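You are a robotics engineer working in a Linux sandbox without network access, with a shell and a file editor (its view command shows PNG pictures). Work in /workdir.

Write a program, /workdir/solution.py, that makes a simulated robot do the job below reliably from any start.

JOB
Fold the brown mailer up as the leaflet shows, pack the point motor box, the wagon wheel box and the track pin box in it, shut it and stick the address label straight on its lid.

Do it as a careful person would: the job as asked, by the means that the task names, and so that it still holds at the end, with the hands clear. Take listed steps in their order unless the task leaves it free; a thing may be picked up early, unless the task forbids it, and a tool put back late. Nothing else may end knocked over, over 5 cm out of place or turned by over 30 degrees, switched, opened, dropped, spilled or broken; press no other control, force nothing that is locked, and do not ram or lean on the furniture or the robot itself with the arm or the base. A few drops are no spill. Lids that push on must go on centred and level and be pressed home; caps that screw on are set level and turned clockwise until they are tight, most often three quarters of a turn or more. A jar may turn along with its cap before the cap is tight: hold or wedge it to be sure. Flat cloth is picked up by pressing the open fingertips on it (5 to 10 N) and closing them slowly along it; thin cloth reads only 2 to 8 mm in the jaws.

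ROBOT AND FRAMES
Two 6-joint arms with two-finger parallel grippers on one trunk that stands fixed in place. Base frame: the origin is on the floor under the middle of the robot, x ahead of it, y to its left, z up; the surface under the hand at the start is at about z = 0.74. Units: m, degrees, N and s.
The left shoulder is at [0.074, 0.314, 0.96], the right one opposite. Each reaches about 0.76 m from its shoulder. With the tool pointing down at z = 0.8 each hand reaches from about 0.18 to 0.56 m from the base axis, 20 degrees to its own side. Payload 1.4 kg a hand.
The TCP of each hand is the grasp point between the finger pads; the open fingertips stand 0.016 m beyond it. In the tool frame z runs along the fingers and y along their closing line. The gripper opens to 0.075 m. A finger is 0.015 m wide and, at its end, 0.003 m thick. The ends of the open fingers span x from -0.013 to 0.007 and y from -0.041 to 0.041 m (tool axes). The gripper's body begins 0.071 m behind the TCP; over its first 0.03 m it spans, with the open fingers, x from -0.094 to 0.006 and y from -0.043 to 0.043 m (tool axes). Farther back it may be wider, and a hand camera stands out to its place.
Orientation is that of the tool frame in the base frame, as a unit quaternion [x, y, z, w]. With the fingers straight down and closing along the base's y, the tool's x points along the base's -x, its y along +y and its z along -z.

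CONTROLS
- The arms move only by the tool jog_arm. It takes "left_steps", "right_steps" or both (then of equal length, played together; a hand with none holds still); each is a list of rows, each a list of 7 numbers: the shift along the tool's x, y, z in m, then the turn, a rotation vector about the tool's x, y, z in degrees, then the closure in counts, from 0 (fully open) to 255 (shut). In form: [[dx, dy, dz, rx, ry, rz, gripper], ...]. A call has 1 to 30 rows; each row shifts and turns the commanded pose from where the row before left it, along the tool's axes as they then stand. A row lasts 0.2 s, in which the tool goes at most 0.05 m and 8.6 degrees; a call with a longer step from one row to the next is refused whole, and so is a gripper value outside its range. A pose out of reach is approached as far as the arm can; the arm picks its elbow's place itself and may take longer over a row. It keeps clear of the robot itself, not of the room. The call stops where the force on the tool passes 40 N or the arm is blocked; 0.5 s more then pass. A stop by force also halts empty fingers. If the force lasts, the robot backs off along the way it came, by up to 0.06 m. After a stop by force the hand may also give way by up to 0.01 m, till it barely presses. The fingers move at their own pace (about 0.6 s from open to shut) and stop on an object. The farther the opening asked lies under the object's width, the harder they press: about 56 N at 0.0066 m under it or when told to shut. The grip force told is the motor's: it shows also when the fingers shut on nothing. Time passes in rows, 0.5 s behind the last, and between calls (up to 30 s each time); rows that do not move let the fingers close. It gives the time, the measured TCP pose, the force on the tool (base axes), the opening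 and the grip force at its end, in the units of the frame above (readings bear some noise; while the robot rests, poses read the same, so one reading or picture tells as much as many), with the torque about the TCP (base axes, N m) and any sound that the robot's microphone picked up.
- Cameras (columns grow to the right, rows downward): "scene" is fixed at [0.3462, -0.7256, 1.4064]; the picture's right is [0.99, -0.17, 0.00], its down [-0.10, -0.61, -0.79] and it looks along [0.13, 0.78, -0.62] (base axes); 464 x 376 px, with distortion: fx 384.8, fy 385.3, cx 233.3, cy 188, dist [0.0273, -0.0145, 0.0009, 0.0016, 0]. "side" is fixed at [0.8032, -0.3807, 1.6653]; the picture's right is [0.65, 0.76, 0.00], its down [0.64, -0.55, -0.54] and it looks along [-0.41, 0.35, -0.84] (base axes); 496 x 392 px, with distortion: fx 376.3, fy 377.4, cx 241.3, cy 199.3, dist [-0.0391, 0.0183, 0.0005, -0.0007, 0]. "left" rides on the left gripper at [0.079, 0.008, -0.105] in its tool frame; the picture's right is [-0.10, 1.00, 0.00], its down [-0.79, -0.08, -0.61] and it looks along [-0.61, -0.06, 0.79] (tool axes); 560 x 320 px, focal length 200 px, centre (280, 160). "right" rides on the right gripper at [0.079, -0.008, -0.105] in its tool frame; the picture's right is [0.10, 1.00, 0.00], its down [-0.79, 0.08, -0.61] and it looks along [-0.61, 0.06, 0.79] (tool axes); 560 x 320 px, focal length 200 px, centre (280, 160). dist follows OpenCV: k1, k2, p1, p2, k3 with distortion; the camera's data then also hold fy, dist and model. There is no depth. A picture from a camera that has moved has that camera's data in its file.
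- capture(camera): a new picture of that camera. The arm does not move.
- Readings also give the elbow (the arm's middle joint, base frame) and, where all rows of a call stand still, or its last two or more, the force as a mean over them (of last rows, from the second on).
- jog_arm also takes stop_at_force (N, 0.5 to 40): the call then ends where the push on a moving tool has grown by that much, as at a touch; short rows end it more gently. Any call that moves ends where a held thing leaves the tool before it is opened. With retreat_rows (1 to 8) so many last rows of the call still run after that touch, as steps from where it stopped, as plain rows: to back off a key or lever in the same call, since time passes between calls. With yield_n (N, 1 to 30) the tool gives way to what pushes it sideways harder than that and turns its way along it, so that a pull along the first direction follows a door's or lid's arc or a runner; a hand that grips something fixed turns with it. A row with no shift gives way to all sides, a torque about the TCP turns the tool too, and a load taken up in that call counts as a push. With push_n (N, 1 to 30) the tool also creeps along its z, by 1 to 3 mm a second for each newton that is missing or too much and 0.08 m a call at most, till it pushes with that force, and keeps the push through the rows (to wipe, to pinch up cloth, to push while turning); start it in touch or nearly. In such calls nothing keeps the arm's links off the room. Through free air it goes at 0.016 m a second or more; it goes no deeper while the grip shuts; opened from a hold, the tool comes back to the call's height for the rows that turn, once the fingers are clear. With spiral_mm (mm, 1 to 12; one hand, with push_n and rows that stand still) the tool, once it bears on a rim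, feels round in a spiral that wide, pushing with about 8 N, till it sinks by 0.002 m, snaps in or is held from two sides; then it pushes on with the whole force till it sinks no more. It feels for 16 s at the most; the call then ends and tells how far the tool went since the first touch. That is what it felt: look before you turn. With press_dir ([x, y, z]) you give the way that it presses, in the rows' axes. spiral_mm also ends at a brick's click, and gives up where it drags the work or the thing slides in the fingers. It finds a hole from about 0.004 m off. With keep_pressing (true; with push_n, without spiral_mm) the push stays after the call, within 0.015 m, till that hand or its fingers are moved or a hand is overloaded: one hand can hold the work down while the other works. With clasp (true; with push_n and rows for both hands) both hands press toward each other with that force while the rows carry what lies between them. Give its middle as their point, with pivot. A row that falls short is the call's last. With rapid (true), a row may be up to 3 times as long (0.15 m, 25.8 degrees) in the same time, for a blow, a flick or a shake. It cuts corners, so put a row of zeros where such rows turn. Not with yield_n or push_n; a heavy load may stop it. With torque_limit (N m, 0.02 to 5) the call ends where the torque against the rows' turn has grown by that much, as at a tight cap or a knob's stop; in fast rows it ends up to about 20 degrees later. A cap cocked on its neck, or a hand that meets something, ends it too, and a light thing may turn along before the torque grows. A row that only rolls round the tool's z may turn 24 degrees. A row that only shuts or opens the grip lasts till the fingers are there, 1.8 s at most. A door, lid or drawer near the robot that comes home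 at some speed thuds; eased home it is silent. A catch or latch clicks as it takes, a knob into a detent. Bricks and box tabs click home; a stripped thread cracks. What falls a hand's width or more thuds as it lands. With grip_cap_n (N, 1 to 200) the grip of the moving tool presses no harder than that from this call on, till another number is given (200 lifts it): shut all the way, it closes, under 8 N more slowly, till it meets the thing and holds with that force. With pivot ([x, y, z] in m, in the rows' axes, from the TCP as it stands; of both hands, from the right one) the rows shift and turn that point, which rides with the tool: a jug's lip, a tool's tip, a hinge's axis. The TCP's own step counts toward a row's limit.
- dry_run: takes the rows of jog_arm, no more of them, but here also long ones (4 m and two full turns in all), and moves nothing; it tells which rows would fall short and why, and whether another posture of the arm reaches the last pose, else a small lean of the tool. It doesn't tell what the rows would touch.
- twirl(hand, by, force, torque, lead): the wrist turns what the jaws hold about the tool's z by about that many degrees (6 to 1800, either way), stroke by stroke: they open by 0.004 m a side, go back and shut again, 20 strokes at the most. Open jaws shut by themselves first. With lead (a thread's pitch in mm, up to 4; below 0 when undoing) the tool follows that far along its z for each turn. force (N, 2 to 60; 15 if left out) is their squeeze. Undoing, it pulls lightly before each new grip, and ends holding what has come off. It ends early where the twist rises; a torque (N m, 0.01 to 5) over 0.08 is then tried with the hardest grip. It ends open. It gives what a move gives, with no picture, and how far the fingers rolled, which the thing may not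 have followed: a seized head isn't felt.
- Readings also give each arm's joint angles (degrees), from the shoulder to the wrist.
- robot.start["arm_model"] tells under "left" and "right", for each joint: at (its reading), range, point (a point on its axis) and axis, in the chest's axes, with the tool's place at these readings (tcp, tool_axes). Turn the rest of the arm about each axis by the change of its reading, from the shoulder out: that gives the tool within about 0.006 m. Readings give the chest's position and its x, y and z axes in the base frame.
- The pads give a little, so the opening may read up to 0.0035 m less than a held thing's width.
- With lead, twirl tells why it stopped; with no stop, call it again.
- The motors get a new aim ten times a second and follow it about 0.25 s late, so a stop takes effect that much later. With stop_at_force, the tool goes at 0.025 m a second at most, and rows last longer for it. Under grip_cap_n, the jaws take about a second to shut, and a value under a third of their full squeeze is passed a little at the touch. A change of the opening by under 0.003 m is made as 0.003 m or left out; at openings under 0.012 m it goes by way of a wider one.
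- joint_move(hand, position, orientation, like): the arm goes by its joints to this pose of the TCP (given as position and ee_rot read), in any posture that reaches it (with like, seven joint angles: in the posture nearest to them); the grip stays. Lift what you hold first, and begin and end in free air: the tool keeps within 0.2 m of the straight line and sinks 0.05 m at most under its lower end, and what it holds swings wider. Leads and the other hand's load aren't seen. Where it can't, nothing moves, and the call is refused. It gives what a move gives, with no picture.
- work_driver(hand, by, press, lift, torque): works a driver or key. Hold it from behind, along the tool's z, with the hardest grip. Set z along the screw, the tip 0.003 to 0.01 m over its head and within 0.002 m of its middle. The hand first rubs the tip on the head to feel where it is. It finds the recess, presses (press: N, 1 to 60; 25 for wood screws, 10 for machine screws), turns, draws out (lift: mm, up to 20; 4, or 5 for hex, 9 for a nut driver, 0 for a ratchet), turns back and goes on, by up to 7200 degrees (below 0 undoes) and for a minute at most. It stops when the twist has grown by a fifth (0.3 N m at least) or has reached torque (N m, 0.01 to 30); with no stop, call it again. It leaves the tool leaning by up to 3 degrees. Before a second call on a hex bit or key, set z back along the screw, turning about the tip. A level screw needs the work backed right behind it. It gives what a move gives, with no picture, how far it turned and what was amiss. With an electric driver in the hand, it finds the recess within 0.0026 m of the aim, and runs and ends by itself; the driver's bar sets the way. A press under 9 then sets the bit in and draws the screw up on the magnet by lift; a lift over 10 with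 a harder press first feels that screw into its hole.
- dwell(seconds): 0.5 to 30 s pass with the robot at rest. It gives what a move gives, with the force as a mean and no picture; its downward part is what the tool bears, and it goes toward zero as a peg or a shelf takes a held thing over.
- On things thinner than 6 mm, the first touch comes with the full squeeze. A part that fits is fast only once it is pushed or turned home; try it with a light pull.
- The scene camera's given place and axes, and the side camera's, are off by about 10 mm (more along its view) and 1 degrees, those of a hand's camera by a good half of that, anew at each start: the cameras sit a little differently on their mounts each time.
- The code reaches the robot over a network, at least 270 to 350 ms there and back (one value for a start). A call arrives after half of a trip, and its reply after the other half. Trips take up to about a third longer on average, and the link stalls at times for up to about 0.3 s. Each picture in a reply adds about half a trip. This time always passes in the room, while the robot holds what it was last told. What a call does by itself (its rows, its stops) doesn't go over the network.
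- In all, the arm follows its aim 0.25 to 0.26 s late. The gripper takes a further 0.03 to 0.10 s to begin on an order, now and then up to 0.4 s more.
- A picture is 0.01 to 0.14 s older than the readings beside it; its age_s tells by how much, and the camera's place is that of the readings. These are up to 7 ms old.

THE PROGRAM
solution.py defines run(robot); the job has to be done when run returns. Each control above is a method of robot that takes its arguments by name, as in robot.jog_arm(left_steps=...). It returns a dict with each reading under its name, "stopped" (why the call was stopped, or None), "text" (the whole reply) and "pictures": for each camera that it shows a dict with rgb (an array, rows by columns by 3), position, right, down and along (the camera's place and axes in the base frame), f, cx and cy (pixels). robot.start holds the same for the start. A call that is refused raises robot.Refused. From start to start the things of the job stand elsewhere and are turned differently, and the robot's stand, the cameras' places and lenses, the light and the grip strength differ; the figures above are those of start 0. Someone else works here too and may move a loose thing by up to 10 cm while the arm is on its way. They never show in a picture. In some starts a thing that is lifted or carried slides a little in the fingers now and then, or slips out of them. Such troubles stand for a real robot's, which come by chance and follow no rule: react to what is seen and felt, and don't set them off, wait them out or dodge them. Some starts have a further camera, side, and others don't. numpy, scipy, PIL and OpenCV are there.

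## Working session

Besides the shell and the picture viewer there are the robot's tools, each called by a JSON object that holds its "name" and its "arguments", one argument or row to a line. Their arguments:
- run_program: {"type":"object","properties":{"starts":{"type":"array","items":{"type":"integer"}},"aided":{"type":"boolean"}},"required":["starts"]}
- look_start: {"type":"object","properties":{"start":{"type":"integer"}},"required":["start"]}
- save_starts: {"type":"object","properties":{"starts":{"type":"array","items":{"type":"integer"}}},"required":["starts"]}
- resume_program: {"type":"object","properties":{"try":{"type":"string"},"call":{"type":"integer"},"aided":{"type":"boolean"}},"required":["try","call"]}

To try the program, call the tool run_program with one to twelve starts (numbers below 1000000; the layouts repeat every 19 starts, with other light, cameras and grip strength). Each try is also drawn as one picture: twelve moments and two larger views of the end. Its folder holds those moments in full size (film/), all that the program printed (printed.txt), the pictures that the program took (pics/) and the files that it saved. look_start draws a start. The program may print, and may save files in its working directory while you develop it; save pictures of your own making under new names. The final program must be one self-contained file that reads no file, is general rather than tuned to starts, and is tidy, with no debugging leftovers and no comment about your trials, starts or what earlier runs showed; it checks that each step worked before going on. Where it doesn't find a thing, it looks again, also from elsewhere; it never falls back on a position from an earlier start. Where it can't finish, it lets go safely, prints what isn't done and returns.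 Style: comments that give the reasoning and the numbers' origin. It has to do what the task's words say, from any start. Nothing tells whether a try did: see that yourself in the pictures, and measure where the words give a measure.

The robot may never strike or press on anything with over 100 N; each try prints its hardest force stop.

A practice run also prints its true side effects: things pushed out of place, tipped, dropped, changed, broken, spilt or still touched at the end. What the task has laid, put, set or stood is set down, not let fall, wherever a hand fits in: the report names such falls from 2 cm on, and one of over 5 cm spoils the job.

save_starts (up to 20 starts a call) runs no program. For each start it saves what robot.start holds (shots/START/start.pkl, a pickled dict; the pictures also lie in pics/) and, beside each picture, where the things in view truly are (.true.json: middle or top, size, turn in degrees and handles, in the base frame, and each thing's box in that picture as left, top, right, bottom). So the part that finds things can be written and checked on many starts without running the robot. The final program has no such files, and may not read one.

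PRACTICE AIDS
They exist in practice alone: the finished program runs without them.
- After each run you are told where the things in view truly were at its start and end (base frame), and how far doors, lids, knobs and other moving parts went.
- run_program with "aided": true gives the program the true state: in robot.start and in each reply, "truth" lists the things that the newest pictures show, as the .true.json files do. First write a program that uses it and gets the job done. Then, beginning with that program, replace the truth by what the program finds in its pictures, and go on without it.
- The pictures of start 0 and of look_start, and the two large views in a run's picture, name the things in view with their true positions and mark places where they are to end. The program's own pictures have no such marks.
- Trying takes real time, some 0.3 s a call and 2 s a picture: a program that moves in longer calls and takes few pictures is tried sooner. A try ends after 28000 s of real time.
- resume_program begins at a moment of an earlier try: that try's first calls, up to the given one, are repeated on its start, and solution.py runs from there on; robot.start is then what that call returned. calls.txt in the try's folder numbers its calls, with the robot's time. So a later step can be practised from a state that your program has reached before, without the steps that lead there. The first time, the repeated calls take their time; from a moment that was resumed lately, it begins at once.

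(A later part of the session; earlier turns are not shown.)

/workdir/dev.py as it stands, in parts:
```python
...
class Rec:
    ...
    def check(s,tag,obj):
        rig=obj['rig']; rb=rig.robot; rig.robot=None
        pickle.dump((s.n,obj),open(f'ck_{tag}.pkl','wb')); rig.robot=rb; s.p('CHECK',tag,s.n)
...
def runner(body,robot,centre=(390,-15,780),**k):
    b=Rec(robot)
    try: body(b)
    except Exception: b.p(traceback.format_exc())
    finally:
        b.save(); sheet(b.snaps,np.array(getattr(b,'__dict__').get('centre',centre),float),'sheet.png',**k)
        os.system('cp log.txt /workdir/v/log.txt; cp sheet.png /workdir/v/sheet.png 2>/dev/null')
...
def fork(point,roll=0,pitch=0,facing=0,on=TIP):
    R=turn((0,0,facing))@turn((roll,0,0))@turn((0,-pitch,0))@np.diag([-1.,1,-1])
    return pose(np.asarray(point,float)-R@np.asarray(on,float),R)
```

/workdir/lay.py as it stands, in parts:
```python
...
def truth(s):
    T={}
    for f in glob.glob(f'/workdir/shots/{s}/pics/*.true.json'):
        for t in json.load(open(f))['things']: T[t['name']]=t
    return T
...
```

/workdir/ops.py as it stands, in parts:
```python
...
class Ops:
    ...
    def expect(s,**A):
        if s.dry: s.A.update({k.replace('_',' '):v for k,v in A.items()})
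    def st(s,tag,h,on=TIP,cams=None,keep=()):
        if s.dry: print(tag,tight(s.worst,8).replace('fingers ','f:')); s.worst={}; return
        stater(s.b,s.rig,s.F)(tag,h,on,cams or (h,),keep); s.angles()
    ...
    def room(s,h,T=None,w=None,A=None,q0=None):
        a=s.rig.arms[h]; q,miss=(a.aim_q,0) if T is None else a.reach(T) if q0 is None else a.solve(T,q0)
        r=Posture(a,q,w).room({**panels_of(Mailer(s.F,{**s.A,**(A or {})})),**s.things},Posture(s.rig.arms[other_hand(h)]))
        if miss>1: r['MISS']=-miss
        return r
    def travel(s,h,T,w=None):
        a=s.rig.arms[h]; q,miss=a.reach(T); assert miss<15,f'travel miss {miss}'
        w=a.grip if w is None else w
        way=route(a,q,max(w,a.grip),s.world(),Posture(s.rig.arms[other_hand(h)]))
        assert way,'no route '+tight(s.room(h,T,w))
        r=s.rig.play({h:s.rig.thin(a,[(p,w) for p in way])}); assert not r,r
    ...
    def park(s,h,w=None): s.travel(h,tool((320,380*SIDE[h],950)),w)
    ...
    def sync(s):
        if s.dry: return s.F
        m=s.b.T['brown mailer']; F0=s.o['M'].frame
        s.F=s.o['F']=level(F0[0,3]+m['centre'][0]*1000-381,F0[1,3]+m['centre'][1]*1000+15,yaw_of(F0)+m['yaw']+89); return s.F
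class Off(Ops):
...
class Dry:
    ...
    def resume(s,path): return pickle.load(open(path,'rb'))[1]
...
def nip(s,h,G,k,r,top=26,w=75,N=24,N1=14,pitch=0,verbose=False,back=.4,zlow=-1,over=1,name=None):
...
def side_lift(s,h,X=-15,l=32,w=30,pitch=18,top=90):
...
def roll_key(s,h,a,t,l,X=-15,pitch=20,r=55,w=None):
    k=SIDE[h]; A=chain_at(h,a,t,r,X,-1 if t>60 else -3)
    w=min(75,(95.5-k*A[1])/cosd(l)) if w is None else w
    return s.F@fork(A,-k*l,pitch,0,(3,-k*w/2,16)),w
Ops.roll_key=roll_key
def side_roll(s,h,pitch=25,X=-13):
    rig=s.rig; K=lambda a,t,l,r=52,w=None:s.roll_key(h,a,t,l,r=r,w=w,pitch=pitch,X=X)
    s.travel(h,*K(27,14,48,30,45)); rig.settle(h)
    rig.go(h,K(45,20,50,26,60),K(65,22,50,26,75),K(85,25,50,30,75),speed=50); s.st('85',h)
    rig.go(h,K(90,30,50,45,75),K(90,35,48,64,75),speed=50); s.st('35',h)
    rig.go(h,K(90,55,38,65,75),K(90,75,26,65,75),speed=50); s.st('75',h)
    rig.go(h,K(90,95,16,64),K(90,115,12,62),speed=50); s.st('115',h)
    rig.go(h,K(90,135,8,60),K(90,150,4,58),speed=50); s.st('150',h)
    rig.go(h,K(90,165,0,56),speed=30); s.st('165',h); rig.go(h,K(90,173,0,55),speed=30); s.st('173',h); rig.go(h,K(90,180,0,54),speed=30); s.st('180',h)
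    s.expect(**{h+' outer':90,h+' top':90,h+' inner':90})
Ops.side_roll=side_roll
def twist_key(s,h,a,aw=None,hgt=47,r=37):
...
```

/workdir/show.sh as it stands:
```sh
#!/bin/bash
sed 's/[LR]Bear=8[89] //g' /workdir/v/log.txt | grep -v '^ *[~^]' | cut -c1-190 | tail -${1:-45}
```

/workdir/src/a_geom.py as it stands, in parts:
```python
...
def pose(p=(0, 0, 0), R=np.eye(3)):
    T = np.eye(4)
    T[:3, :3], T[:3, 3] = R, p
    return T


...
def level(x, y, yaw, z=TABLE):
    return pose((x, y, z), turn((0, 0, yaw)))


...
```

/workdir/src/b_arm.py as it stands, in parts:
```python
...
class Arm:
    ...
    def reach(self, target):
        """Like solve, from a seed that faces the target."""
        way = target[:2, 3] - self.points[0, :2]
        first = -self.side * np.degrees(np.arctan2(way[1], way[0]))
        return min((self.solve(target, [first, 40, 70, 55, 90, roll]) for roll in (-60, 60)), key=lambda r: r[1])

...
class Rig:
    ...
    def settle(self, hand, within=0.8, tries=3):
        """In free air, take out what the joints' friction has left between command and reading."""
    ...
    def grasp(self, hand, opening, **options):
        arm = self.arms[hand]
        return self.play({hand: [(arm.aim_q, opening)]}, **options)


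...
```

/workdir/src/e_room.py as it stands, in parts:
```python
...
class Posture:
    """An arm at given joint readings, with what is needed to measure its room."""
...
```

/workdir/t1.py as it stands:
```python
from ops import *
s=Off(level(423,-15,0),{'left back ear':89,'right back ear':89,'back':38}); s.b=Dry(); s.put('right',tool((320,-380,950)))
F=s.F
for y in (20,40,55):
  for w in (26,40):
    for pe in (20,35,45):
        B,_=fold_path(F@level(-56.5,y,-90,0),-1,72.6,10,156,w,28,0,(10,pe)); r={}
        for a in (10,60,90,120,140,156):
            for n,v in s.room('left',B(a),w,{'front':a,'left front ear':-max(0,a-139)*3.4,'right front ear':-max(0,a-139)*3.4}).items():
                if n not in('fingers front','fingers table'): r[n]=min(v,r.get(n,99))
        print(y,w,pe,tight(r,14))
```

```bash
cd /workdir
python3 - <<'E'
s=open('ops.py').read()
a=s.index('def side_roll'); b=s.index('Ops.side_roll')
s=s[:a]+'''def side_roll(s,h,pitch=25,X=-13):
    rig=s.rig; K=lambda a,t,l,r=52,w=None:s.roll_key(h,a,t,l,r=r,w=w,pitch=pitch,X=X)
    s.travel(h,*K(27,14,48,30,45)); rig.settle(h)
    rig.go(h,K(45,20,50,26,60),K(65,22,50,26,75),K(85,25,50,30,75),K(90,30,50,45,75),K(90,35,48,58,75),speed=60); s.st('35',h)
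    rig.go(h,K(90,55,38,62,75),K(90,75,26,64,75),K(90,95,16,65),K(90,115,12,66),speed=60); s.st('115',h)
    rig.go(h,K(90,135,8,66),K(90,150,4,66),speed=50); s.st('150',h)
    rig.go(h,K(90,165,0,64),speed=30); s.st('165',h); rig.go(h,K(90,173,0,61),speed=30); s.st('173',h); rig.go(h,K(90,180,0,59),speed=30); s.st('180',h)
    s.expect(**{h+' outer':90,h+' top':90,h+' inner':90})
'''+s[b:]
s+='''
def wall_key(s,h,F=None,z=40,X=-13,pitch=25):
    return (s.F if F is None else F)@fork((X,SIDE[h]*89.9,z),0,pitch,0)
Ops.wall_key=wall_key
'''
open('ops.py','w').write(s)
E
cat > solution.py <<'E'
import sys; sys.path.insert(0,'/workdir')
from ops import *
def body(b):
    o=b.resume('/workdir/runs/057_start0/ck_squeeze.pkl'); s=Ops(b,o); rig=s.rig; s.A.update({'left outer':90,'left top':85,'left inner':95})
    s.st('a','left'); F=s.sync(); g='right'; h='left'
    rig.grasp(h,16); rig.go(h,s.wall_key(h)); rig.settle(h); rig.grasp(h,0); s.st('hold',h)
    rig.grasp(g,16); rig.go(g,rig.arms[g].now()@pose((0,0,-45)),slack=20); s.st('free',g); s.park(g)
    G=level(362,-15,0); rig.go(h,s.wall_key(h,G),speed=40); rig.settle(h); s.F=G; s.st('moved',h); F=s.sync(); b.check('left',o)
    s.nip(g,F@level(-15,-173.1,0,0),-1,71,top=26); F=s.sync()
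    s.side_lift(g,pitch=24); F=s.sync(); b.check('lifted',o)
    s.side_roll(g); rig.grasp(g,7); s.st('squeeze',g); rig.grasp(g,30); s.st('open',g,cams=(g,'side','scene'),keep=('side','scene')); s.sync(); b.check('tray',o)
def run(robot): runner(body,robot,centre=(380,-15,820),size=400,span=420,cols=2)
if __name__=='__main__': body(Dry())
E
python3 solution.py
```

```text
a 
hold f:left inner=-4 f:left outer=-4 f:left top=-4 f:left front ear=-2 f:left back ear=4 stand=7 f:left wing=7
free stand=3 f:right back ear=5
moved f:left inner=-4 f:left top=-4 left wing=-4 lid=-4 f:left outer=-4 f:left front ear=-3 f:left back ear=-1 f:left wing=-1 f:lid=-1
off right wing=-29 lid=-21 tuck=-16 f:right inner=-1 f:right top=-1 f:right outer=-1 f:right wing=3
under f:right inner=-1
pinch 
raised f:tuck=7
free 
35 f:right inner=-7 right inner=-4 f:right outer=-1 f:right top=-1
115 f:right inner=-8 f:right front ear=3 right inner=6 f:tuck=7 f:lid=8
150 f:right front ear=3 f:right outer=6 f:right wing=7 f:tuck=8
165 f:right front ear=3 f:right outer=4
173 f:right front ear=3 f:right outer=4 f:right back ear=7 f:right wing=7
180 f:right back ear=2 f:right front ear=4 f:right outer=4 f:right wing=8
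squeeze f:right outer=-2 f:right inner=-1 f:right top=-0 f:right front ear=1 f:right back ear=2 f:right wing=8
open f:right wing=8
```

```bash
cd /workdir && sed -i 's/s.nip(g,F@level(-15,-173.1,0,0),-1,71,top=26)/s.nip(g,F@level(-40,-173.1,0,0),-1,71,top=26,pitch=6)/' solution.py && python3 solution.py | grep off
```

```text
off right wing=-5 lid=-4 tuck=-4 f:right top=-1 f:right inner=-1 f:right outer=-1 f:right wing=3
```

```bash
cd /workdir && for p in "-40 14" "-44 10" "-30 20"; do set -- $p; sed "s/level(-40,-173.1,0,0),-1,71,top=26,pitch=6/level($1,-173.1,0,0),-1,71,top=26,pitch=$2/" solution.py > t1.py; python3 t1.py | grep off; done; python3 - <<'E'
import sys; sys.path.insert(0,'/workdir')
from ops import *
o=Dry().resume('/workdir/runs/057_start0/ck_squeeze.pkl'); print(o['A'])
E
```

```text
off f:right top=-1 f:right inner=-1 f:right outer=-1
off f:right outer=-1 f:right inner=-1 f:right top=-1 f:right wing=7
off f:right top=-1 f:right inner=-1 f:right outer=-1 stand=4
{'right inner': -0.0, 'left inner': 99.1, 'right top': 0.4, 'left top': 80.2, 'right outer': 0.1, 'right front ear': 89.4, 'left outer': 89.7, 'left front ear': 89.5, 'left back ear': 88.1, 'right back ear': 95.0, 'right wing': 0.1, 'back': 90.2, 'lid': -0.5, 'tuck': -0.0, 'front': 87.8, 'left wing': 0.1}
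```

```bash
cd /workdir && sed -i "s/level(-40,-173.1,0,0),-1,71,top=26,pitch=6/level(-38,-173.1,0,0),-1,71,top=26,pitch=13/" solution.py
```

```text
(no output)
```

{"name": "resume_program", "arguments": {
  "try": "057_start0",
  "call": 390,
  "aided": true
}}

```text
start 0: the program ran to its end; ended at 686 s after 60 calls; force stops 5, the hardest at 55 N; side effects: parcel right side is still touched; parcel left side is still touched; parcel left inner is still touched; parcel right inner is still touched; picture: runs/058_start0/film.png
truly, at the start (base frame, m): brown mailer middle [0.381, -0.015, 0.741], turned -89.0 degrees; point motor box middle [0.573, 0.393, 0.754], turned -5.0 degrees; brown mailer inside top [0.385, -0.015, 0.743], turned -89.0 degrees; wagon wheel box middle [0.565, 0.311, 0.754], turned -5.0 degrees; track pin box middle [0.557, 0.229, 0.754], turned -5.0 degrees; address label middle [0.507, -0.368, 0.815], turned -97.0 degrees; brown mailer right front ear middle [0.291, -0.131, 0.741], turned to -0.0 degrees (shut 90.0, open 0.0); brown mailer front wall middle [0.288, -0.016, 0.741], turned to 0.0 degrees (shut 90.0, open 0.0); brown mailer right outer wall middle [0.382, -0.145, 0.741], turned to -0.0 degrees (shut 90.0, open 0.0); brown mailer right wall top middle [0.383, -0.185, 0.741], turned to 0.0 degrees (shut 90.0, open 0.0); brown mailer right inner wall middle [0.383, -0.224, 0.741], turned to 0.0 degrees (shut 90.0, open 0.0); brown mailer right back ear middle [0.474, -0.13, 0.741], turned to 0.0 degrees (shut 90.0, open 0.0); brown mailer back wall middle [0.474, -0.014, 0.741], turned to -0.0 degrees (shut 90.0, open 0.0); brown mailer left front ear middle [0.288, 0.099, 0.741], turned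 to -0.0 degrees (shut 90.0, open 0.0); brown mailer left outer wall middle [0.38, 0.115, 0.741], turned to -0.0 degrees (shut 90.0, open 0.0); brown mailer left back ear middle [0.472, 0.101, 0.741], turned to 0.0 degrees (shut 90.0, open 0.0)
truly, at the end (base frame, m): brown mailer middle [0.368, -0.007, 0.742], turned -90.0 degrees; point motor box middle [0.573, 0.393, 0.754], turned -5.0 degrees; wagon wheel box middle [0.565, 0.311, 0.754], turned -5.0 degrees; track pin box middle [0.557, 0.229, 0.754], turned -5.0 degrees; address label middle [0.507, -0.368, 0.815], turned -97.0 degrees; brown mailer right wall top middle [0.368, -0.1, 0.818], turned to 13.0 degrees (shut 90.0, open 0.0); brown mailer left inner wall middle [0.367, 0.079, 0.781], turned to 99.9 degrees (shut 90.0, open 0.0); brown mailer left outer wall middle [0.367, 0.086, 0.779], turned to 90.3 degrees (shut 90.0, open 0.0); brown mailer left wall top middle [0.367, 0.082, 0.816], turned to 80.4 degrees (shut 90.0, open 0.0); brown mailer left front ear middle [0.335, 0.082, 0.778], turned to 89.9 degrees (shut 90.0, open 0.0); brown mailer right inner wall middle [0.368, -0.087, 0.856], turned to 5.7 degrees (shut 90.0, open 0.0); brown mailer right outer wall middle [0.368, -0.1, 0.779], turned to 90.3 degrees (shut 90.0, open 0.0); brown mailer right front ear middle [0.336, -0.097, 0.777], turned to 90.3 degrees (shut 90.0, open 0.0); brown mailer right back ear middle [0.4, -0.097, 0.777], turned to 90.3 degrees (shut 90.0, open 0.0); brown mailer right lid wing middle [0.426, -0.117, 0.87], turned to -0.1 degrees (shut 90.0, open 0.0); brown mailer front wall middle [0.31, -0.008, 0.778], turned to 88.4 degrees (shut 90.0, open 0.0)
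truly, parts that move: brown mailer right front ear turns from 90 (shut) to 0 (open) degrees: -0 at the start, -0 to 90.3 on the way, 90.3 at the end; brown mailer front wall turns from 90 (shut) to 0 (open) degrees: 0 at the start, 0 to 88.4 on the way, 88.4 at the end; brown mailer right outer wall turns from 90 (shut) to 0 (open) degrees: -0 at the start, -0.1 to 90.3 on the way, 90.3 at the end; brown mailer right wall top turns from 90 (shut) to 0 (open) degrees: 0 at the start, -1.4 to 18.8 on the way, 13 at the end; brown mailer right inner wall turns from 90 (shut) to 0 (open) degrees: 0 at the start, -1 to 32.6 on the way, 5.7 at the end; brown mailer right back ear turns from 90 (shut) to 0 (open) degrees: 0 at the start, 0 to 95 on the way, 90.3 at the end; brown mailer back wall turns from 90 (shut) to 0 (open) degrees: -0 at the start, -0 to 90.2 on the way, 89.8 at the end; brown mailer left front ear turns from 90 (shut) to 0 (open) degrees: -0 at the start, -0 to 90.5 on the way, 89.9 at the end
```

```bash
cd /workdir && ./show.sh
```

```text
[391] a [-12.7  88.6  24.9] [ 0.7 -0.1  0.5] w11 LOwall=90 LIwall=99 LFear=90 RBear=95 LWtop=80 RFear=89 Bwall=90 Fwall=88 M=[347, -22, 741],4,t0
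[396] hold [-12.7  90.1  40.3] [ 0.4 -0.4  0.4] w9 LOwall=90 LIwall=100 LFear=90 RBear=95 LWtop=81 RFear=89 Bwall=90 Fwall=88 M=[347, -22, 742],4,t0
[399] free [  3.3 -82.6  82.5] [ 1.3  0.4 -2.1] w16 LOwall=90 LIwall=100 LFear=90 LWtop=81 RFear=89 Fwall=88 M=[347, -23, 742],4,t0
[403] moved [-13.3  89.4  40.1] [-0.4  1.   0.5] w8 LOwall=90 LIwall=100 LFear=90 LWtop=81 RFear=89 Bwall=90 Fwall=88 M=[365, -13, 742],1,t0
CHECK left 403
[413] off [ -39.5 -218.9   34.3] [ 0.8  0.1 -1. ] w75 LOwall=90 LIwall=100 LFear=90 LWtop=81 RFear=89 Bwall=90 Fwall=88 RWtop=-1 RIwall=5 M=[365, -14, 742],1,t0
[419] under [ -15.2 -218.6   50.9] [-0.4 -1.2 -0.9] w30 LOwall=90 LIwall=100 LFear=90 LWtop=81 ROwall=10 Bwall=90 Fwall=88 RWtop=11 RIwall=20 LBear=90 M=[365, -12, 742],1,t0
[421] pinch [ -15.7 -200.4   61.4] [ 0.9 -1.4  0.4] w2 LOwall=90 LIwall=100 LFear=90 LWtop=81 ROwall=7 Bwall=90 Fwall=88 RWtop=19 RIwall=33 LBear=90 M=[365, -13, 742],1,t0
[424] raised [-17.7 -89.9 134.4] [ 2.  -3.7  1.8] w2 LOwall=90 LIwall=100 LFear=90 LWtop=81 ROwall=78 Fwall=88 RWtop=10 RIwall=18 M=[366, -14, 743],-1,t2
[428] free [ -31.2 -177.6  138.9] [-0.3  0.7 -1.3] w25 LOwall=90 LIwall=100 LFear=90 LWtop=81 Bwall=90 Fwall=88 RWtop=6 RIwall=14 M=[366, -13, 742],0,t1
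CHECK lifted 428
[434] 35 [ -8.6 -89.5 102.6] [-0.2 -1.3  0.3] w75 LOwall=90 LIwall=100 LFear=90 LWtop=81 RFear=89 ROwall=72 Fwall=88 RWtop=5 RIwall=-1 M=[366, -8, 742],1,t0
   STOP 435 stopped in row 7 (right hand): the force on the tool passed its limit at 53 N (the readings are from after the
[436] 115 [-12.1 -57.8  81.5] [ 0.5 -1.1  1.1] w75 LOwall=90 LIwall=100 LFear=90 LWtop=80 RFear=90 ROwall=88 Fwall=88 RWtop=7 RIwall=3 M=[366, -8, 742],1,t0
   STOP 437 stopped in row 5 (right hand): the force on the tool passed its limit at 55 N (the readings are from after the
[438] 150 [-11.8 -60.6  68.4] [-3.4 -2.1 16.2] w63 LOwall=90 LIwall=100 LFear=90 RBear=90 LWtop=80 RFear=90 ROwall=89 Fwall=88 RWtop=9 RIwall=9 M=[366, -8, 742],1,t0
   STOP 439 stopped in row 4 (right hand): the force on the tool passed its limit at 48 N (the readings are from after the
[440] 165 [ -9.8 -69.1  65.3] [-2.  -2.7 19.1] w38 LOwall=90 LIwall=100 LFear=90 RBear=90 LWtop=81 RFear=90 ROwall=90 Fwall=88 RWtop=10 RIwall=11 M=[367, -7, 742],2,t0
   STOP 441 stopped in row 4 (right hand): the force on the tool passed its limit at 50 N (the readings are from after the
[442] 173 [ -8.9 -70.8  65.8] [-1.2 -2.6 21.8] w36 LOwall=90 LIwall=100 LFear=90 RBear=90 LWtop=80 RFear=90 ROwall=90 Fwall=88 RWtop=12 RIwall=7 M=[367, -7, 742],1,t0
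   STOP 443 stopped in row 4 (right hand): the force on the tool passed its limit at 52 N (the readings are from after the
[444] 180 [ -8.1 -72.8  66.5] [-1.3 -3.8 21.7] w34 LOwall=90 LIwall=100 LFear=90 RBear=90 LWtop=80 RFear=90 ROwall=90 Fwall=88 RWtop=13 RIwall=6 M=[368, -7, 742],0,t1
[446] squeeze [ -7.9 -72.7  66.5] [-1.7 -3.9 21.7] w34 LOwall=90 LIwall=100 LFear=90 RBear=90 LWtop=80 RFear=90 ROwall=90 Fwall=88 RWtop=13 RIwall=6 M=[368, -7, 742],0,t1
[450] open [ -7.6 -72.9  66.8] [-0.6 -2.9 20.5] w35 LOwall=90 LIwall=100 LFear=90 RBear=90 LWtop=80 RFear=90 ROwall=90 Fwall=88 RWtop=13 RIwall=6 M=[368, -7, 742],0,t1
CHECK tray 450
```

```bash
cd /workdir
python3 - <<'E'
s=open('ops.py').read()
s=s.replace("s.travel(h,*K(27,14,48,30,45)); rig.settle(h)\n","s.A.update({h+' outer':40,h+' top':7,h+' inner':14}); T,w=K(27,14,48,30,45); s.travel(h,pose(s.F[:3,1]*SIDE[h]*25)@T,w); rig.go(h,T); s.st('start',h,cams=('side',))\n")
open('ops.py','w').write(s)
E
cat > solution.py <<'E'
import sys; sys.path.insert(0,'/workdir')
from ops import *
def body(b):
    o=b.resume('/workdir/runs/058_start0/ck_lifted.pkl'); s=Ops(b,o); rig=s.rig; g='right'; h='left'
    s.side_roll(g); rig.grasp(g,7); s.st('squeeze',g); rig.grasp(g,30); s.st('open',g,cams=(g,'side','scene'),keep=('side','scene')); s.sync(); b.check('tray',o)
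def run(robot): runner(body,robot,centre=(380,-15,820),size=400,span=420,cols=2)
if __name__=='__main__': body(Dry())
E
python3 solution.py
```

```text
start 
35 f:right inner=-8 right inner=-4 f:right top=-1 f:right outer=1
115 f:right front ear=3 f:right inner=6 f:tuck=8
150 f:right front ear=3 f:right back ear=5 f:right wing=7 f:right outer=7 f:lid=8 f:tuck=8
165 f:right back ear=3 f:right front ear=3 f:right outer=5
173 f:right back ear=3 f:right front ear=3 f:right outer=5
180 f:right back ear=3 f:right front ear=4 f:right outer=6
squeeze f:right outer=-2 f:right inner=-1 f:right top=-0 f:right front ear=1 f:right back ear=2
open 
```

{"name": "resume_program", "arguments": {
  "try": "058_start0",
  "call": 428,
  "aided": true
}}

```text
start 0: the program ran to its end; ended at 687 s after 21 calls; force stops 0; side effects: parcel left side is still touched; parcel left inner is still touched; picture: runs/059_start0/film.png
truly, at the start (base frame, m): brown mailer middle [0.381, -0.015, 0.741], turned -89.0 degrees; point motor box middle [0.573, 0.393, 0.754], turned -5.0 degrees; brown mailer inside top [0.385, -0.015, 0.743], turned -89.0 degrees; wagon wheel box middle [0.565, 0.311, 0.754], turned -5.0 degrees; track pin box middle [0.557, 0.229, 0.754], turned -5.0 degrees; address label middle [0.507, -0.368, 0.815], turned -97.0 degrees; brown mailer right front ear middle [0.291, -0.131, 0.741], turned to -0.0 degrees (shut 90.0, open 0.0); brown mailer front wall middle [0.288, -0.016, 0.741], turned to 0.0 degrees (shut 90.0, open 0.0); brown mailer right outer wall middle [0.382, -0.145, 0.741], turned to -0.0 degrees (shut 90.0, open 0.0); brown mailer right wall top middle [0.383, -0.185, 0.741], turned to 0.0 degrees (shut 90.0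, open 0.0); brown mailer right inner wall middle [0.383, -0.224, 0.741], turned to 0.0 degrees (shut 90.0, open 0.0); brown mailer right back ear middle [0.474, -0.13, 0.741], turned to 0.0 degrees (shut 90.0, open 0.0); brown mailer back wall middle [0.474, -0.014, 0.741], turned to -0.0 degrees (shut 90.0, open 0.0); brown mailer left front ear middle [0.288, 0.099, 0.741], turned to -0.0 degrees (shut 90.0, open 0.0); brown mailer left outer wall middle [0.38, 0.115, 0.741], turned to -0.0 degrees (shut 90.0, open 0.0); brown mailer left back ear middle [0.472, 0.101, 0.741], turned to 0.0 degrees (shut 90.0, open 0.0)
truly, at the end (base frame, m): brown mailer middle [0.365, -0.01, 0.742], turned -89.0 degrees; point motor box middle [0.573, 0.393, 0.754], turned -5.0 degrees; wagon wheel box middle [0.565, 0.311, 0.754], turned -5.0 degrees; track pin box middle [0.557, 0.229, 0.754], turned -5.0 degrees; address label middle [0.507, -0.368, 0.815], turned -97.0 degrees; brown mailer right outer wall middle [0.366, -0.104, 0.778], turned to 89.7 degrees (shut 90.0, open 0.0); brown mailer right front ear middle [0.334, -0.101, 0.777], turned to 89.5 degrees (shut 90.0, open 0.0); brown mailer right inner wall middle [0.366, -0.097, 0.78], turned to 101.5 degrees (shut 90.0, open 0.0); brown mailer left inner wall middle [0.364, 0.076, 0.78], turned to 99.6 degrees (shut 90.0, open 0.0); brown mailer left outer wall middle [0.364, 0.083, 0.778], turned to 90.2 degrees (shut 90.0, open 0.0); brown mailer left wall top middle [0.364, 0.079, 0.815], turned to 80.7 degrees (shut 90.0, open 0.0); brown mailer left front ear middle [0.332, 0.079, 0.777], turned to 89.8 degrees (shut 90.0, open 0.0); brown mailer right wall top middle [0.366, -0.1, 0.815], turned to 77.8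 degrees (shut 90.0, open 0.0); brown mailer right back ear middle [0.398, -0.1, 0.777], turned to 89.5 degrees (shut 90.0, open 0.0); brown mailer front wall middle [0.307, -0.011, 0.778], turned to 88.2 degrees (shut 90.0, open 0.0); brown mailer left lid wing middle [0.422, 0.1, 0.869], turned to 0.1 degrees (shut 90.0, open 0.0)
truly, parts that move: brown mailer right front ear turns from 90 (shut) to 0 (open) degrees: -0 at the start, -0 to 90 on the way, 89.5 at the end; brown mailer front wall turns from 90 (shut) to 0 (open) degrees: 0 at the start, 0 to 88.3 on the way, 88.2 at the end; brown mailer right outer wall turns from 90 (shut) to 0 (open) degrees: -0 at the start, -0.1 to 90.3 on the way, 89.7 at the end; brown mailer right wall top turns from 90 (shut) to 0 (open) degrees: 0 at the start, -1.4 to 99.1 on the way, 77.8 at the end; brown mailer right inner wall turns from 90 (shut) to 0 (open) degrees: 0 at the start, -0.1 to 109.6 on the way, 101.5 at the end; brown mailer right back ear turns from 90 (shut) to 0 (open) degrees: 0 at the start, 0 to 95 on the way, 89.5 at the end; brown mailer back wall turns from 90 (shut) to 0 (open) degrees: -0 at the start, -0 to 90.2 on the way, 89.8 at the end; brown mailer left front ear turns from 90 (shut) to 0 (open) degrees: -0 at the start, -0 to 89.9 on the way, 89.8 at the end
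```

```bash
cd /workdir && ./show.sh | sed 's/LOwall=90 LIwall=100 LFear=90//'
```

```text
[431] start [ -14.  -206.6   37.7] [ 0.6 -0.8 -0.7] w45 LIwall=100 LOwall=90 LWtop=81 LFear=90 RIwall=14 RWtop=6 ROwall=37 Fwall=88 Bwall=90 M=[366, -13, 742],0,t1
[433] 35 [-13.5 -90.3 104.3] [ 0.1 -1.2 -1. ] w75 LIwall=100 LOwall=90 LWtop=81 LFear=90 RIwall=20 RWtop=11 ROwall=90 Fwall=88 RFear=90 RBear=90 M=[366, -13, 742],0,t1
[435] 115 [-12.5 -61.8  49.3] [ 0.1 -0.1  1.5] w70 LIwall=100 LOwall=90 LWtop=81 LFear=90 RIwall=34 RWtop=77 ROwall=90 Fwall=88 Bwall=90 RFear=90 RBear=90 M=[366, -13, 742],0,t1
[437] 150 [-12.4 -72.   24.1] [-0.1 -0.2  1.7] w44 LIwall=100 LOwall=90 LWtop=81 LFear=90 RIwall=46 RWtop=99 ROwall=90 Fwall=88 Bwall=90 RFear=90 RBear=90 M=[366, -12, 742],0,t1
[439] 165 [-12.8 -79.2  20.7] [-2.5 -2.3 10.5] w27 LIwall=100 LOwall=90 LWtop=81 LFear=90 RIwall=63 RWtop=98 ROwall=90 Fwall=88 RFear=90 RBear=90 M=[365, -11, 742],0,t0
   STOP 440 stopped in row 1 (right hand): the held thing left the tool; the commanded pose is now the measured one
[441] 173 [-11.1 -83.3  20.7] [-0.9 -1.5  3.4] w19 LIwall=100 LOwall=90 LWtop=81 LFear=90 RIwall=92 RWtop=78 ROwall=89 Fwall=88 RFear=90 RBear=90 M=[365, -10, 742],1,t0
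   STOP 442 stopped in row 2 (right hand): the held thing left the tool; the commanded pose is now the measured one
[443] 180 [-10.3 -87.4  20.4] [0.  0.  0.3] w14 LIwall=100 LOwall=90 LWtop=81 LFear=90 RIwall=110 RWtop=69 ROwall=90 Fwall=88 RFear=90 RBear=90 M=[365, -10, 741],1,t0
[445] squeeze [-10.4 -88.3  20.2] [0.6 0.7 2.5] w9 LIwall=100 LOwall=90 LWtop=81 LFear=90 RIwall=107 RWtop=74 ROwall=90 Fwall=88 RFear=90 RBear=90 M=[365, -10, 742],1,t0
[449] open [-11.2 -88.3  19.8] [0.4 0.4 0.1] w30 LIwall=100 LOwall=90 LWtop=81 LFear=90 RIwall=102 RWtop=78 ROwall=90 Fwall=88 RFear=90 RBear=90 M=[365, -10, 742],1,t0
CHECK tray 449
```

```bash
cd /workdir
python3 - <<'E'
import pickle
L=pickle.load(open('/workdir/runs/059_start0/log.pkl','rb'))
print([(i,r.get('heard')) for i,(n,k,r) in enumerate(L) if r.get('heard')])
print([k for k in L[-5][2].keys()])
E
cat > solution.py <<'E'
import sys; sys.path.insert(0,'/workdir')
from ops import *
def body(b):
    o=b.resume('/workdir/runs/059_start0/ck_tray.pkl'); s=Ops(b,o); rig=s.rig; g='right'; h='left'
    K=lambda h,z:s.wall_key(h,z=z,X=10,pitch=37)@pose((0,0,-16))@pose((-3,0,0))
    rig.grasp(h,18); rig.go(h,s.wall_key(h,z=110),slack=20); s.park(h)
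    for x in (g,h):
        if x==h: s.travel(h,K(h,90),18)
        rig.go(x,(K(x,25),18)); rig.settle(x)
        for z in (14,10,6,2,-2):
            rig.go(x,K(x,z),speed=30); s.st(f'z{z}',x)
            if rig.arms[x].force[2]>20: break
        rig.go(x,K(x,25),K(x,90)); s.st('up',x,keep=(x,)); s.park(x)
    s.st('end',g,cams=('side','scene'),keep=('side','scene')); s.sync(); b.check('tray',o)
def run(robot): runner(body,robot,centre=(380,-15,820),size=400,span=420,cols=2)
if __name__=='__main__': body(Dry())
E
python3 solution.py
```

```text
[]
['stopped', 'text', 'taken', 'truth', 'pictures']
z14 f:left outer=2 f:left top=3 f:right outer=4 f:right inner=4 f:right top=4 f:left front ear=5 f:left inner=5 f:left back ear=7 f:right back ear=7 f:right front ear=7 f:tuck=8
z10 f:right inner=4 f:right outer=4 f:right top=4 f:right front ear=7 f:right back ear=7 right top=8
z6 f:right inner=4 f:right outer=4 f:right top=4 right top=5 right inner=6 right outer=6 f:right front ear=7 f:right back ear=7
z2 right top=2 right inner=3 right outer=3 f:right inner=4 f:right outer=4 f:right top=4 right front ear=6 f:front=6 front=7 f:right front ear=7 f:right back ear=7
z-2 right top=-1 right outer=1 right inner=1 right front ear=3 f:right inner=3 f:right outer=4 f:right top=4 f:floor=6 f:front=6 front=6 f:right front ear=7 f:right back ear=7
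up f:right outer=4 f:right inner=4 f:right top=4 f:right front ear=7 f:right back ear=7
z14 f:left inner=4 f:left outer=4 f:left top=5 f:left back ear=7 f:left front ear=7
z10 f:left inner=4 f:left outer=4 f:left top=5 f:left back ear=7 f:left front ear=7 left top=8
z6 f:left inner=4 f:left outer=4 f:left top=5 left top=5 left inner=6 left outer=6 f:left back ear=7 f:left front ear=7
z2 left top=2 left outer=3 left inner=3 f:left inner=4 f:left outer=4 f:left top=5 left front ear=6 f:front=6 front=7 f:left back ear=7 f:left front ear=7
z-2 left top=-1 left outer=1 left inner=1 left front ear=3 f:left inner=4 f:left outer=4 f:left top=5 f:floor=6 f:front=6 front=6 f:left back ear=7 f:left front ear=7
up f:left inner=4 f:left outer=4 f:left top=5 f:left back ear=7 f:left front ear=7
end 
```

```bash
cd /workdir && sed -i 's/X=10,pitch=37/X=22,pitch=40/; s/(14,10,6,2,-2)/(10,6,3,0,-3,-6)/' solution.py && python3 solution.py | head -8 | cut -c1-200
```

```text
z10 f:left outer=2 f:left top=3 f:right inner=4 f:right outer=4 f:right top=4 f:left front ear=5 f:left inner=5 right top=6 f:left back ear=7 f:right front ear=7 f:right back ear=7 right outer=7 right
z6 right top=3 f:right inner=4 right inner=4 f:right outer=4 right outer=5 f:right top=5 right front ear=6 f:right front ear=7 f:right back ear=7
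z3 right top=-0 right inner=1 right outer=2 f:right inner=4 f:right outer=4 right front ear=4 f:right top=4 f:right front ear=7 f:right back ear=7
z0 right top=-1 right inner=0 right outer=1 right front ear=2 f:right inner=4 f:right outer=4 f:right top=4 f:floor=6 f:right front ear=7 f:right back ear=7
z-3 right top=-4 right inner=-2 right front ear=-1 right outer=-1 f:right inner=3 f:right outer=4 f:right top=4 f:floor=5 f:right front ear=7 f:right back ear=7 front=7
z-6 right top=-6 right inner=-5 right outer=-3 right front ear=-3 f:floor=2 f:right inner=3 f:right outer=4 f:right top=4 f:right front ear=7 f:right back ear=7 front=7
up f:right inner=4 f:right outer=4 f:right top=4 right top=6 f:right front ear=7 f:right back ear=7 right outer=7 right inner=7
z10 f:left inner=4 f:left outer=4 f:left top=5 left top=7 f:left back ear=7 f:left front ear=7 left outer=7 left inner=8
```

{"name": "resume_program", "arguments": {
  "try": "059_start0",
  "call": 449,
  "aided": true
}}

```text
start 0: the program ran to its end; ended at 731 s after 39 calls; force stops 0; side effects: none; picture: runs/060_start0/film.png
truly, at the start (base frame, m): brown mailer middle [0.381, -0.015, 0.741], turned -89.0 degrees; point motor box middle [0.573, 0.393, 0.754], turned -5.0 degrees; brown mailer inside top [0.385, -0.015, 0.743], turned -89.0 degrees; wagon wheel box middle [0.565, 0.311, 0.754], turned -5.0 degrees; track pin box middle [0.557, 0.229, 0.754], turned -5.0 degrees; address label middle [0.507, -0.368, 0.815], turned -97.0 degrees; brown mailer right front ear middle [0.291, -0.131, 0.741], turned to -0.0 degrees (shut 90.0, open 0.0); brown mailer front wall middle [0.288, -0.016, 0.741], turned to 0.0 degrees (shut 90.0, open 0.0); brown mailer right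 outer wall middle [0.382, -0.145, 0.741], turned to -0.0 degrees (shut 90.0, open 0.0); brown mailer right wall top middle [0.383, -0.185, 0.741], turned to 0.0 degrees (shut 90.0, open 0.0); brown mailer right inner wall middle [0.383, -0.224, 0.741], turned to 0.0 degrees (shut 90.0, open 0.0); brown mailer right back ear middle [0.474, -0.13, 0.741], turned to 0.0 degrees (shut 90.0, open 0.0); brown mailer back wall middle [0.474, -0.014, 0.741], turned to -0.0 degrees (shut 90.0, open 0.0); brown mailer left front ear middle [0.288, 0.099, 0.741], turned to -0.0 degrees (shut 90.0, open 0.0); brown mailer left outer wall middle [0.38, 0.115, 0.741], turned to -0.0 degrees (shut 90.0, open 0.0); brown mailer left back ear middle [0.472, 0.101, 0.741], turned to 0.0 degrees (shut 90.0, open 0.0)
truly, at the end (base frame, m): brown mailer middle [0.37, -0.009, 0.741], turned -89.0 degrees; point motor box middle [0.573, 0.393, 0.754], turned -5.0 degrees; brown mailer inside top [0.374, -0.009, 0.743], turned -89.0 degrees; wagon wheel box middle [0.565, 0.311, 0.754], turned -5.0 degrees; track pin box middle [0.557, 0.229, 0.754], turned -5.0 degrees; address label middle [0.507, -0.368, 0.815], turned -97.0 degrees; label feeder middle [0.55, -0.373, 0.777], turned -97.0 degrees; brown mailer right lid wing middle [0.429, -0.118, 0.869], turned to -0.1 degrees (shut 90.0, open 0.0); brown mailer left lid wing middle [0.427, 0.1, 0.869], turned to 0.1 degrees (shut 90.0, open 0.0); brown mailer right wall top middle [0.371, -0.1, 0.815], turned to 88.3 degrees (shut 90.0, open 0.0); order board middle [0.565, 0.313, 0.743], turned -5.0 degrees; brown mailer right outer wall middle [0.371, -0.103, 0.778], turned to 89.6 degrees (shut 90.0, open 0.0); brown mailer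 left wall top middle [0.369, 0.081, 0.814], turned to 90.4 degrees (shut 90.0, open 0.0); brown mailer right inner wall middle [0.371, -0.096, 0.779], turned to 91.1 degrees (shut 90.0, open 0.0); brown mailer left outer wall middle [0.369, 0.084, 0.778], turned to 89.6 degrees (shut 90.0, open 0.0); brown mailer left front ear middle [0.338, 0.08, 0.777], turned to 89.5 degrees (shut 90.0, open 0.0)
truly, parts that move: brown mailer right front ear turns from 90 (shut) to 0 (open) degrees: -0 at the start, -0 to 90 on the way, 89.5 at the end; brown mailer front wall turns from 90 (shut) to 0 (open) degrees: 0 at the start, 0 to 89.4 on the way, 89.4 at the end; brown mailer right outer wall turns from 90 (shut) to 0 (open) degrees: -0 at the start, -0 to 90.3 on the way, 89.6 at the end; brown mailer right wall top turns from 90 (shut) to 0 (open) degrees: 0 at the start, 0 to 99.1 on the way, 88.3 at the end; brown mailer right inner wall turns from 90 (shut) to 0 (open) degrees: 0 at the start, 0 to 109.6 on the way, 91.1 at the end; brown mailer right back ear turns from 90 (shut) to 0 (open) degrees: 0 at the start, 0 to 90 on the way, 89.5 at the end; brown mailer back wall turns from 90 (shut) to 0 (open) degrees: -0 at the start, -0 to 89.8 on the way, 89.7 at the end; brown mailer left front ear turns from 90 (shut) to 0 (open) degrees: -0 at the start, -0 to 90 on the way, 89.5 at the end
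```

```bash
cd /workdir && ./show.sh | sed -E 's/[LR](Owall|Fear|Bear)=(89|90) //g'
```

```text
[456] z10 [ 14.8 -89.6  25.2] [ 0.2 -1.   0.7] w18 RIwall=101 RWtop=78 Bwall=90 Fwall=88 LIwall=98 M=[365, -10, 741],1,t0
[458] z6 [ 14.2 -89.2  21.7] [0.4 0.  1.2] w18 RIwall=101 RWtop=78 Bwall=90 Fwall=88 LIwall=98 M=[365, -10, 741],1,t0
   NOTE 459 heard click, click
[460] z3 [ 14.  -89.1  19.3] [-0.1 -1.   4.3] w18 RIwall=99 RWtop=81 Bwall=90 Fwall=89 LIwall=98 M=[365, -10, 741],1,t0
[462] z0 [ 15.3 -87.5  19. ] [-4.  -1.7 12.3] w18 RIwall=96 RWtop=84 Bwall=90 Fwall=89 LIwall=98 M=[366, -10, 741],1,t0
[464] z-3 [ 17.5 -87.4  18.1] [-5.6 -1.5 16.1] w18 RIwall=91 RWtop=89 Bwall=90 Fwall=89 LIwall=98 M=[367, -9, 741],1,t0
[466] z-6 [ 21.1 -86.1  18.7] [-6.1 -3.3 20.3] w18 RIwall=91 RWtop=89 Bwall=90 Fwall=89 LIwall=98 M=[369, -8, 741],1,t0
[468] up [ 13.5 -91.7 105.3] [-0.7  0.2 -1.2] w18 RIwall=91 RWtop=88 Bwall=90 Fwall=89 LWtop=81 M=[369, -8, 741],1,t0
[475] z10 [13.6 89.2 23.7] [ 0.2 -0.1  1.6] w18 RIwall=91 Bwall=90 Fwall=89 LIwall=98 LWtop=81 M=[369, -8, 741],1,t0
[477] z6 [13.6 89.7 19.1] [-0.5  0.2  1.1] w18 RIwall=91 Bwall=90 Fwall=89 LIwall=98 LWtop=81 M=[369, -8, 741],1,t0
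[479] z3 [14.  88.8 18.1] [-1.   1.4  6.2] w18 RIwall=91 Bwall=90 Fwall=89 LIwall=98 LWtop=81 M=[370, -9, 741],1,t0
[481] z0 [15.4 89.6 17.2] [-4.6  2.2 14. ] w18 RIwall=91 Bwall=90 Fwall=89 LIwall=91 LWtop=89 M=[370, -9, 741],1,t0
[483] z-3 [16.4 89.6 16.5] [-6.7  2.9 22.5] w18 RIwall=91 Bwall=90 Fwall=89 LIwall=89 LWtop=90 M=[370, -9, 741],0,t0
[485] up [ 11.8  89.3 101.8] [ 0.7 -0.2 -1.7] w18 RIwall=91 RWtop=88 Bwall=90 Fwall=89 LIwall=89 LWtop=90 M=[370, -9, 741],1,t0
[488] end [ -39.  -366.5  211.8] [-0.6  0.8  0.2] w18 RIwall=91 RWtop=88 LWtop=90 M=[370, -9, 741],1,t0
CHECK tray 488
```

```bash
cd /workdir
cat lay.py | head -20; cat > t2.py <<'E'
from ops import *
from lay import truth
s=Off(level(370,-10,0)); a=s.rig.arms['left']
for n in range(19):
    T=truth(n); m=T['brown mailer']; out=f"{n:2d} M{np.round(np.array(m['centre'][:2])*1000)} {m['yaw']+90:4.0f} "
    for nm in ('point motor box','wagon wheel box','track pin box'):
        if nm not in T: out+=' | -'; continue
        t=T[nm]; c=np.array(t['centre'])*1000; res=[]
        for fl in (0,180):
            ok=[p for p in range(-20,70,5) if (lambda q,m:m<1 and Posture(a,q,60).room({})['stand']>5)(*a.reach(fork(c,0,p,t['yaw']+fl,(0,0,10))))]
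            res.append(f"{min(ok)}..{max(ok)}" if ok else '-')
        out+=f" | {c[0]:.0f},{c[1]:.0f},{t['yaw']:.0f}: {res[0]} / {res[1]}"
    l=T.get('address label'); out+=f" L{np.round(np.array(l['centre'][:2])*1000)} {l['yaw']+90:.0f}" if l else ''
    print(out)
E
python3 t2.py
```

```text
from dev import *
import json
def truth(s):
    T={}
    for f in glob.glob(f'/workdir/shots/{s}/pics/*.true.json'):
        for t in json.load(open(f))['things']: T[t['name']]=t
    return T
if __name__=='__main__':
  for s in range(19):
    T=truth(s); m=T['brown mailer']; F=level(m['centre'][0]*1000,m['centre'][1]*1000,m['yaw']+90)
    st=pickle.load(open(f'shots/{s}/start.pkl','rb'))
    o=f"{s:2d} M({F[0,3]:.0f},{F[1,3]:4.0f},{yaw_of(F):3.0f}) "
    for n in ('point motor box','wagon wheel box','track pin box','address label'):
        if n in T:
            p=carry(inverse(F),np.array(T[n]['centre'])*1000); o+=f"{n[0]}({p[0]:4.0f},{p[1]:4.0f},{wrap(T[n]['yaw']-yaw_of(F),180):3.0f}) "
        else: o+=' '*17
    o+=str(np.round(np.array(st['pictures']['scene']['position'])*1000))+(' side' if 'side' in st['pictures'] else '')
    print(o)
 0 M[381. -15.]    1  | 573,393,-5: 10..65 / - | 565,311,-5: 5..65 / - | 557,229,-5: 5..65 / - L[ 507. -368.] -7
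 1 M[280.  33.]   22  | 299,508,14: -20..55 / - | 318,429,14: -20..50 / - | 338,349,14: -20..50 / - L[ 411. -299.] -23
 2 M[381. -21.]    0  | 488,444,-35: -15..65 / -20..-20 | 441,376,-35: -20..65 / - | 394,309,-35: -20..65 / - L[ 452. -401.] 9
 3 M[430. -65.]   -2  | 617,411,9: 20..65 / - | 631,330,9: 20..65 / - | 644,249,9: 25..65 / - L[ 527. -446.] -5
 4 M[418. -17.]   -7  | 698,307,-145: - / 40..65 | 651,374,-145: - / 30..65 | 604,441,-145: - / 20..65 L[ 530. -363.] 1
 5 M[361. -71.]  -27  | 461,304,51: -20..65 / - | 525,252,51: -15..65 / -20..-5 | 588,200,51: 15..65 / -20..5 L[ 440. -477.] 32
 6 M[265. -67.]  -21  | 327,282,124: -20..-5 / -20..65 | 395,328,124: -20..5 / -20..65 | 463,374,124: -20..15 / -20..65 L[ 375. -424.] 22
 7 M[294.  77.]   12  | 357,486,73: -20..65 / - | 435,462,73: -20..65 / - | 513,438,73: -10..65 / -20..-10 L[ 438. -267.] -30
 8 M[436.  28.]   -3  | 530,508,-21: 5..65 / - | 501,432,-21: -10..65 / - | 472,355,-21: -15..65 / - L[ 488. -339.] 4
 9 M[331. -71.]   -8  | 609,331,-46: 20..65 / - | 550,273,-46: 0..65 / - | 492,216,-46: -15..65 / - L[ 418. -453.] 4
10 M[404. -66.]  -19  | 590,319,55: 10..65 / - | 656,272,55: 40..65 / - | 723,224,55: - / - L[ 527. -417.] 21
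11 M[279. -20.]   16  | 524,347,-83: -20..55 / -20..55 | 443,337,-83: -20..55 / -20..50 | 361,328,-83: -20..50 / -20..45 L[ 382. -382.] -4
12 M[387. -19.]   -6  | 513,348,99: -20..50 / -20..60 | 594,360,99: - / - | 675,372,99: - / - L[ 500. -393.] 23
13 M[427. -17.]    5  | 391,358,107: -20..40 / -20..55 | 469,382,107: -20..45 / -20..60 | 548,406,107: -20..45 / -20..60 L[ 546. -371.] 0
14 M[249. -17.]  -12  | 435,436,2: -20..65 / - | 439,354,2: -20..65 / - | 442,272,2: -20..65 / - L[ 357. -433.] 22
15 M[261. -16.]    7  | 244,361,97: -20..45 / -20..25 | 325,370,97: -20..50 / -20..35 | 407,380,97: -20..55 / -20..40 L[ 364. -367.] 21
16 M[250.  27.]   17  | 386,494,-22: -20..65 / -20..-15 | 355,419,-22: -20..60 / - | 324,343,-22: -20..55 / - L[ 400. -355.] -6
17 M[ 442. -122.]  -16  | 484,228,111: -20..0 / -20..65 | 560,258,111: -20..10 / -5..65 | 636,288,111: - / 40..65 L[ 525. -422.] -27
18 M[308.  26.]    1  | 353,404,99: -20..60 / -20..35 | 434,416,99: -20..60 / -20..40 | 515,428,99: -20..65 / -20..45 L[ 415. -319.] -26
```

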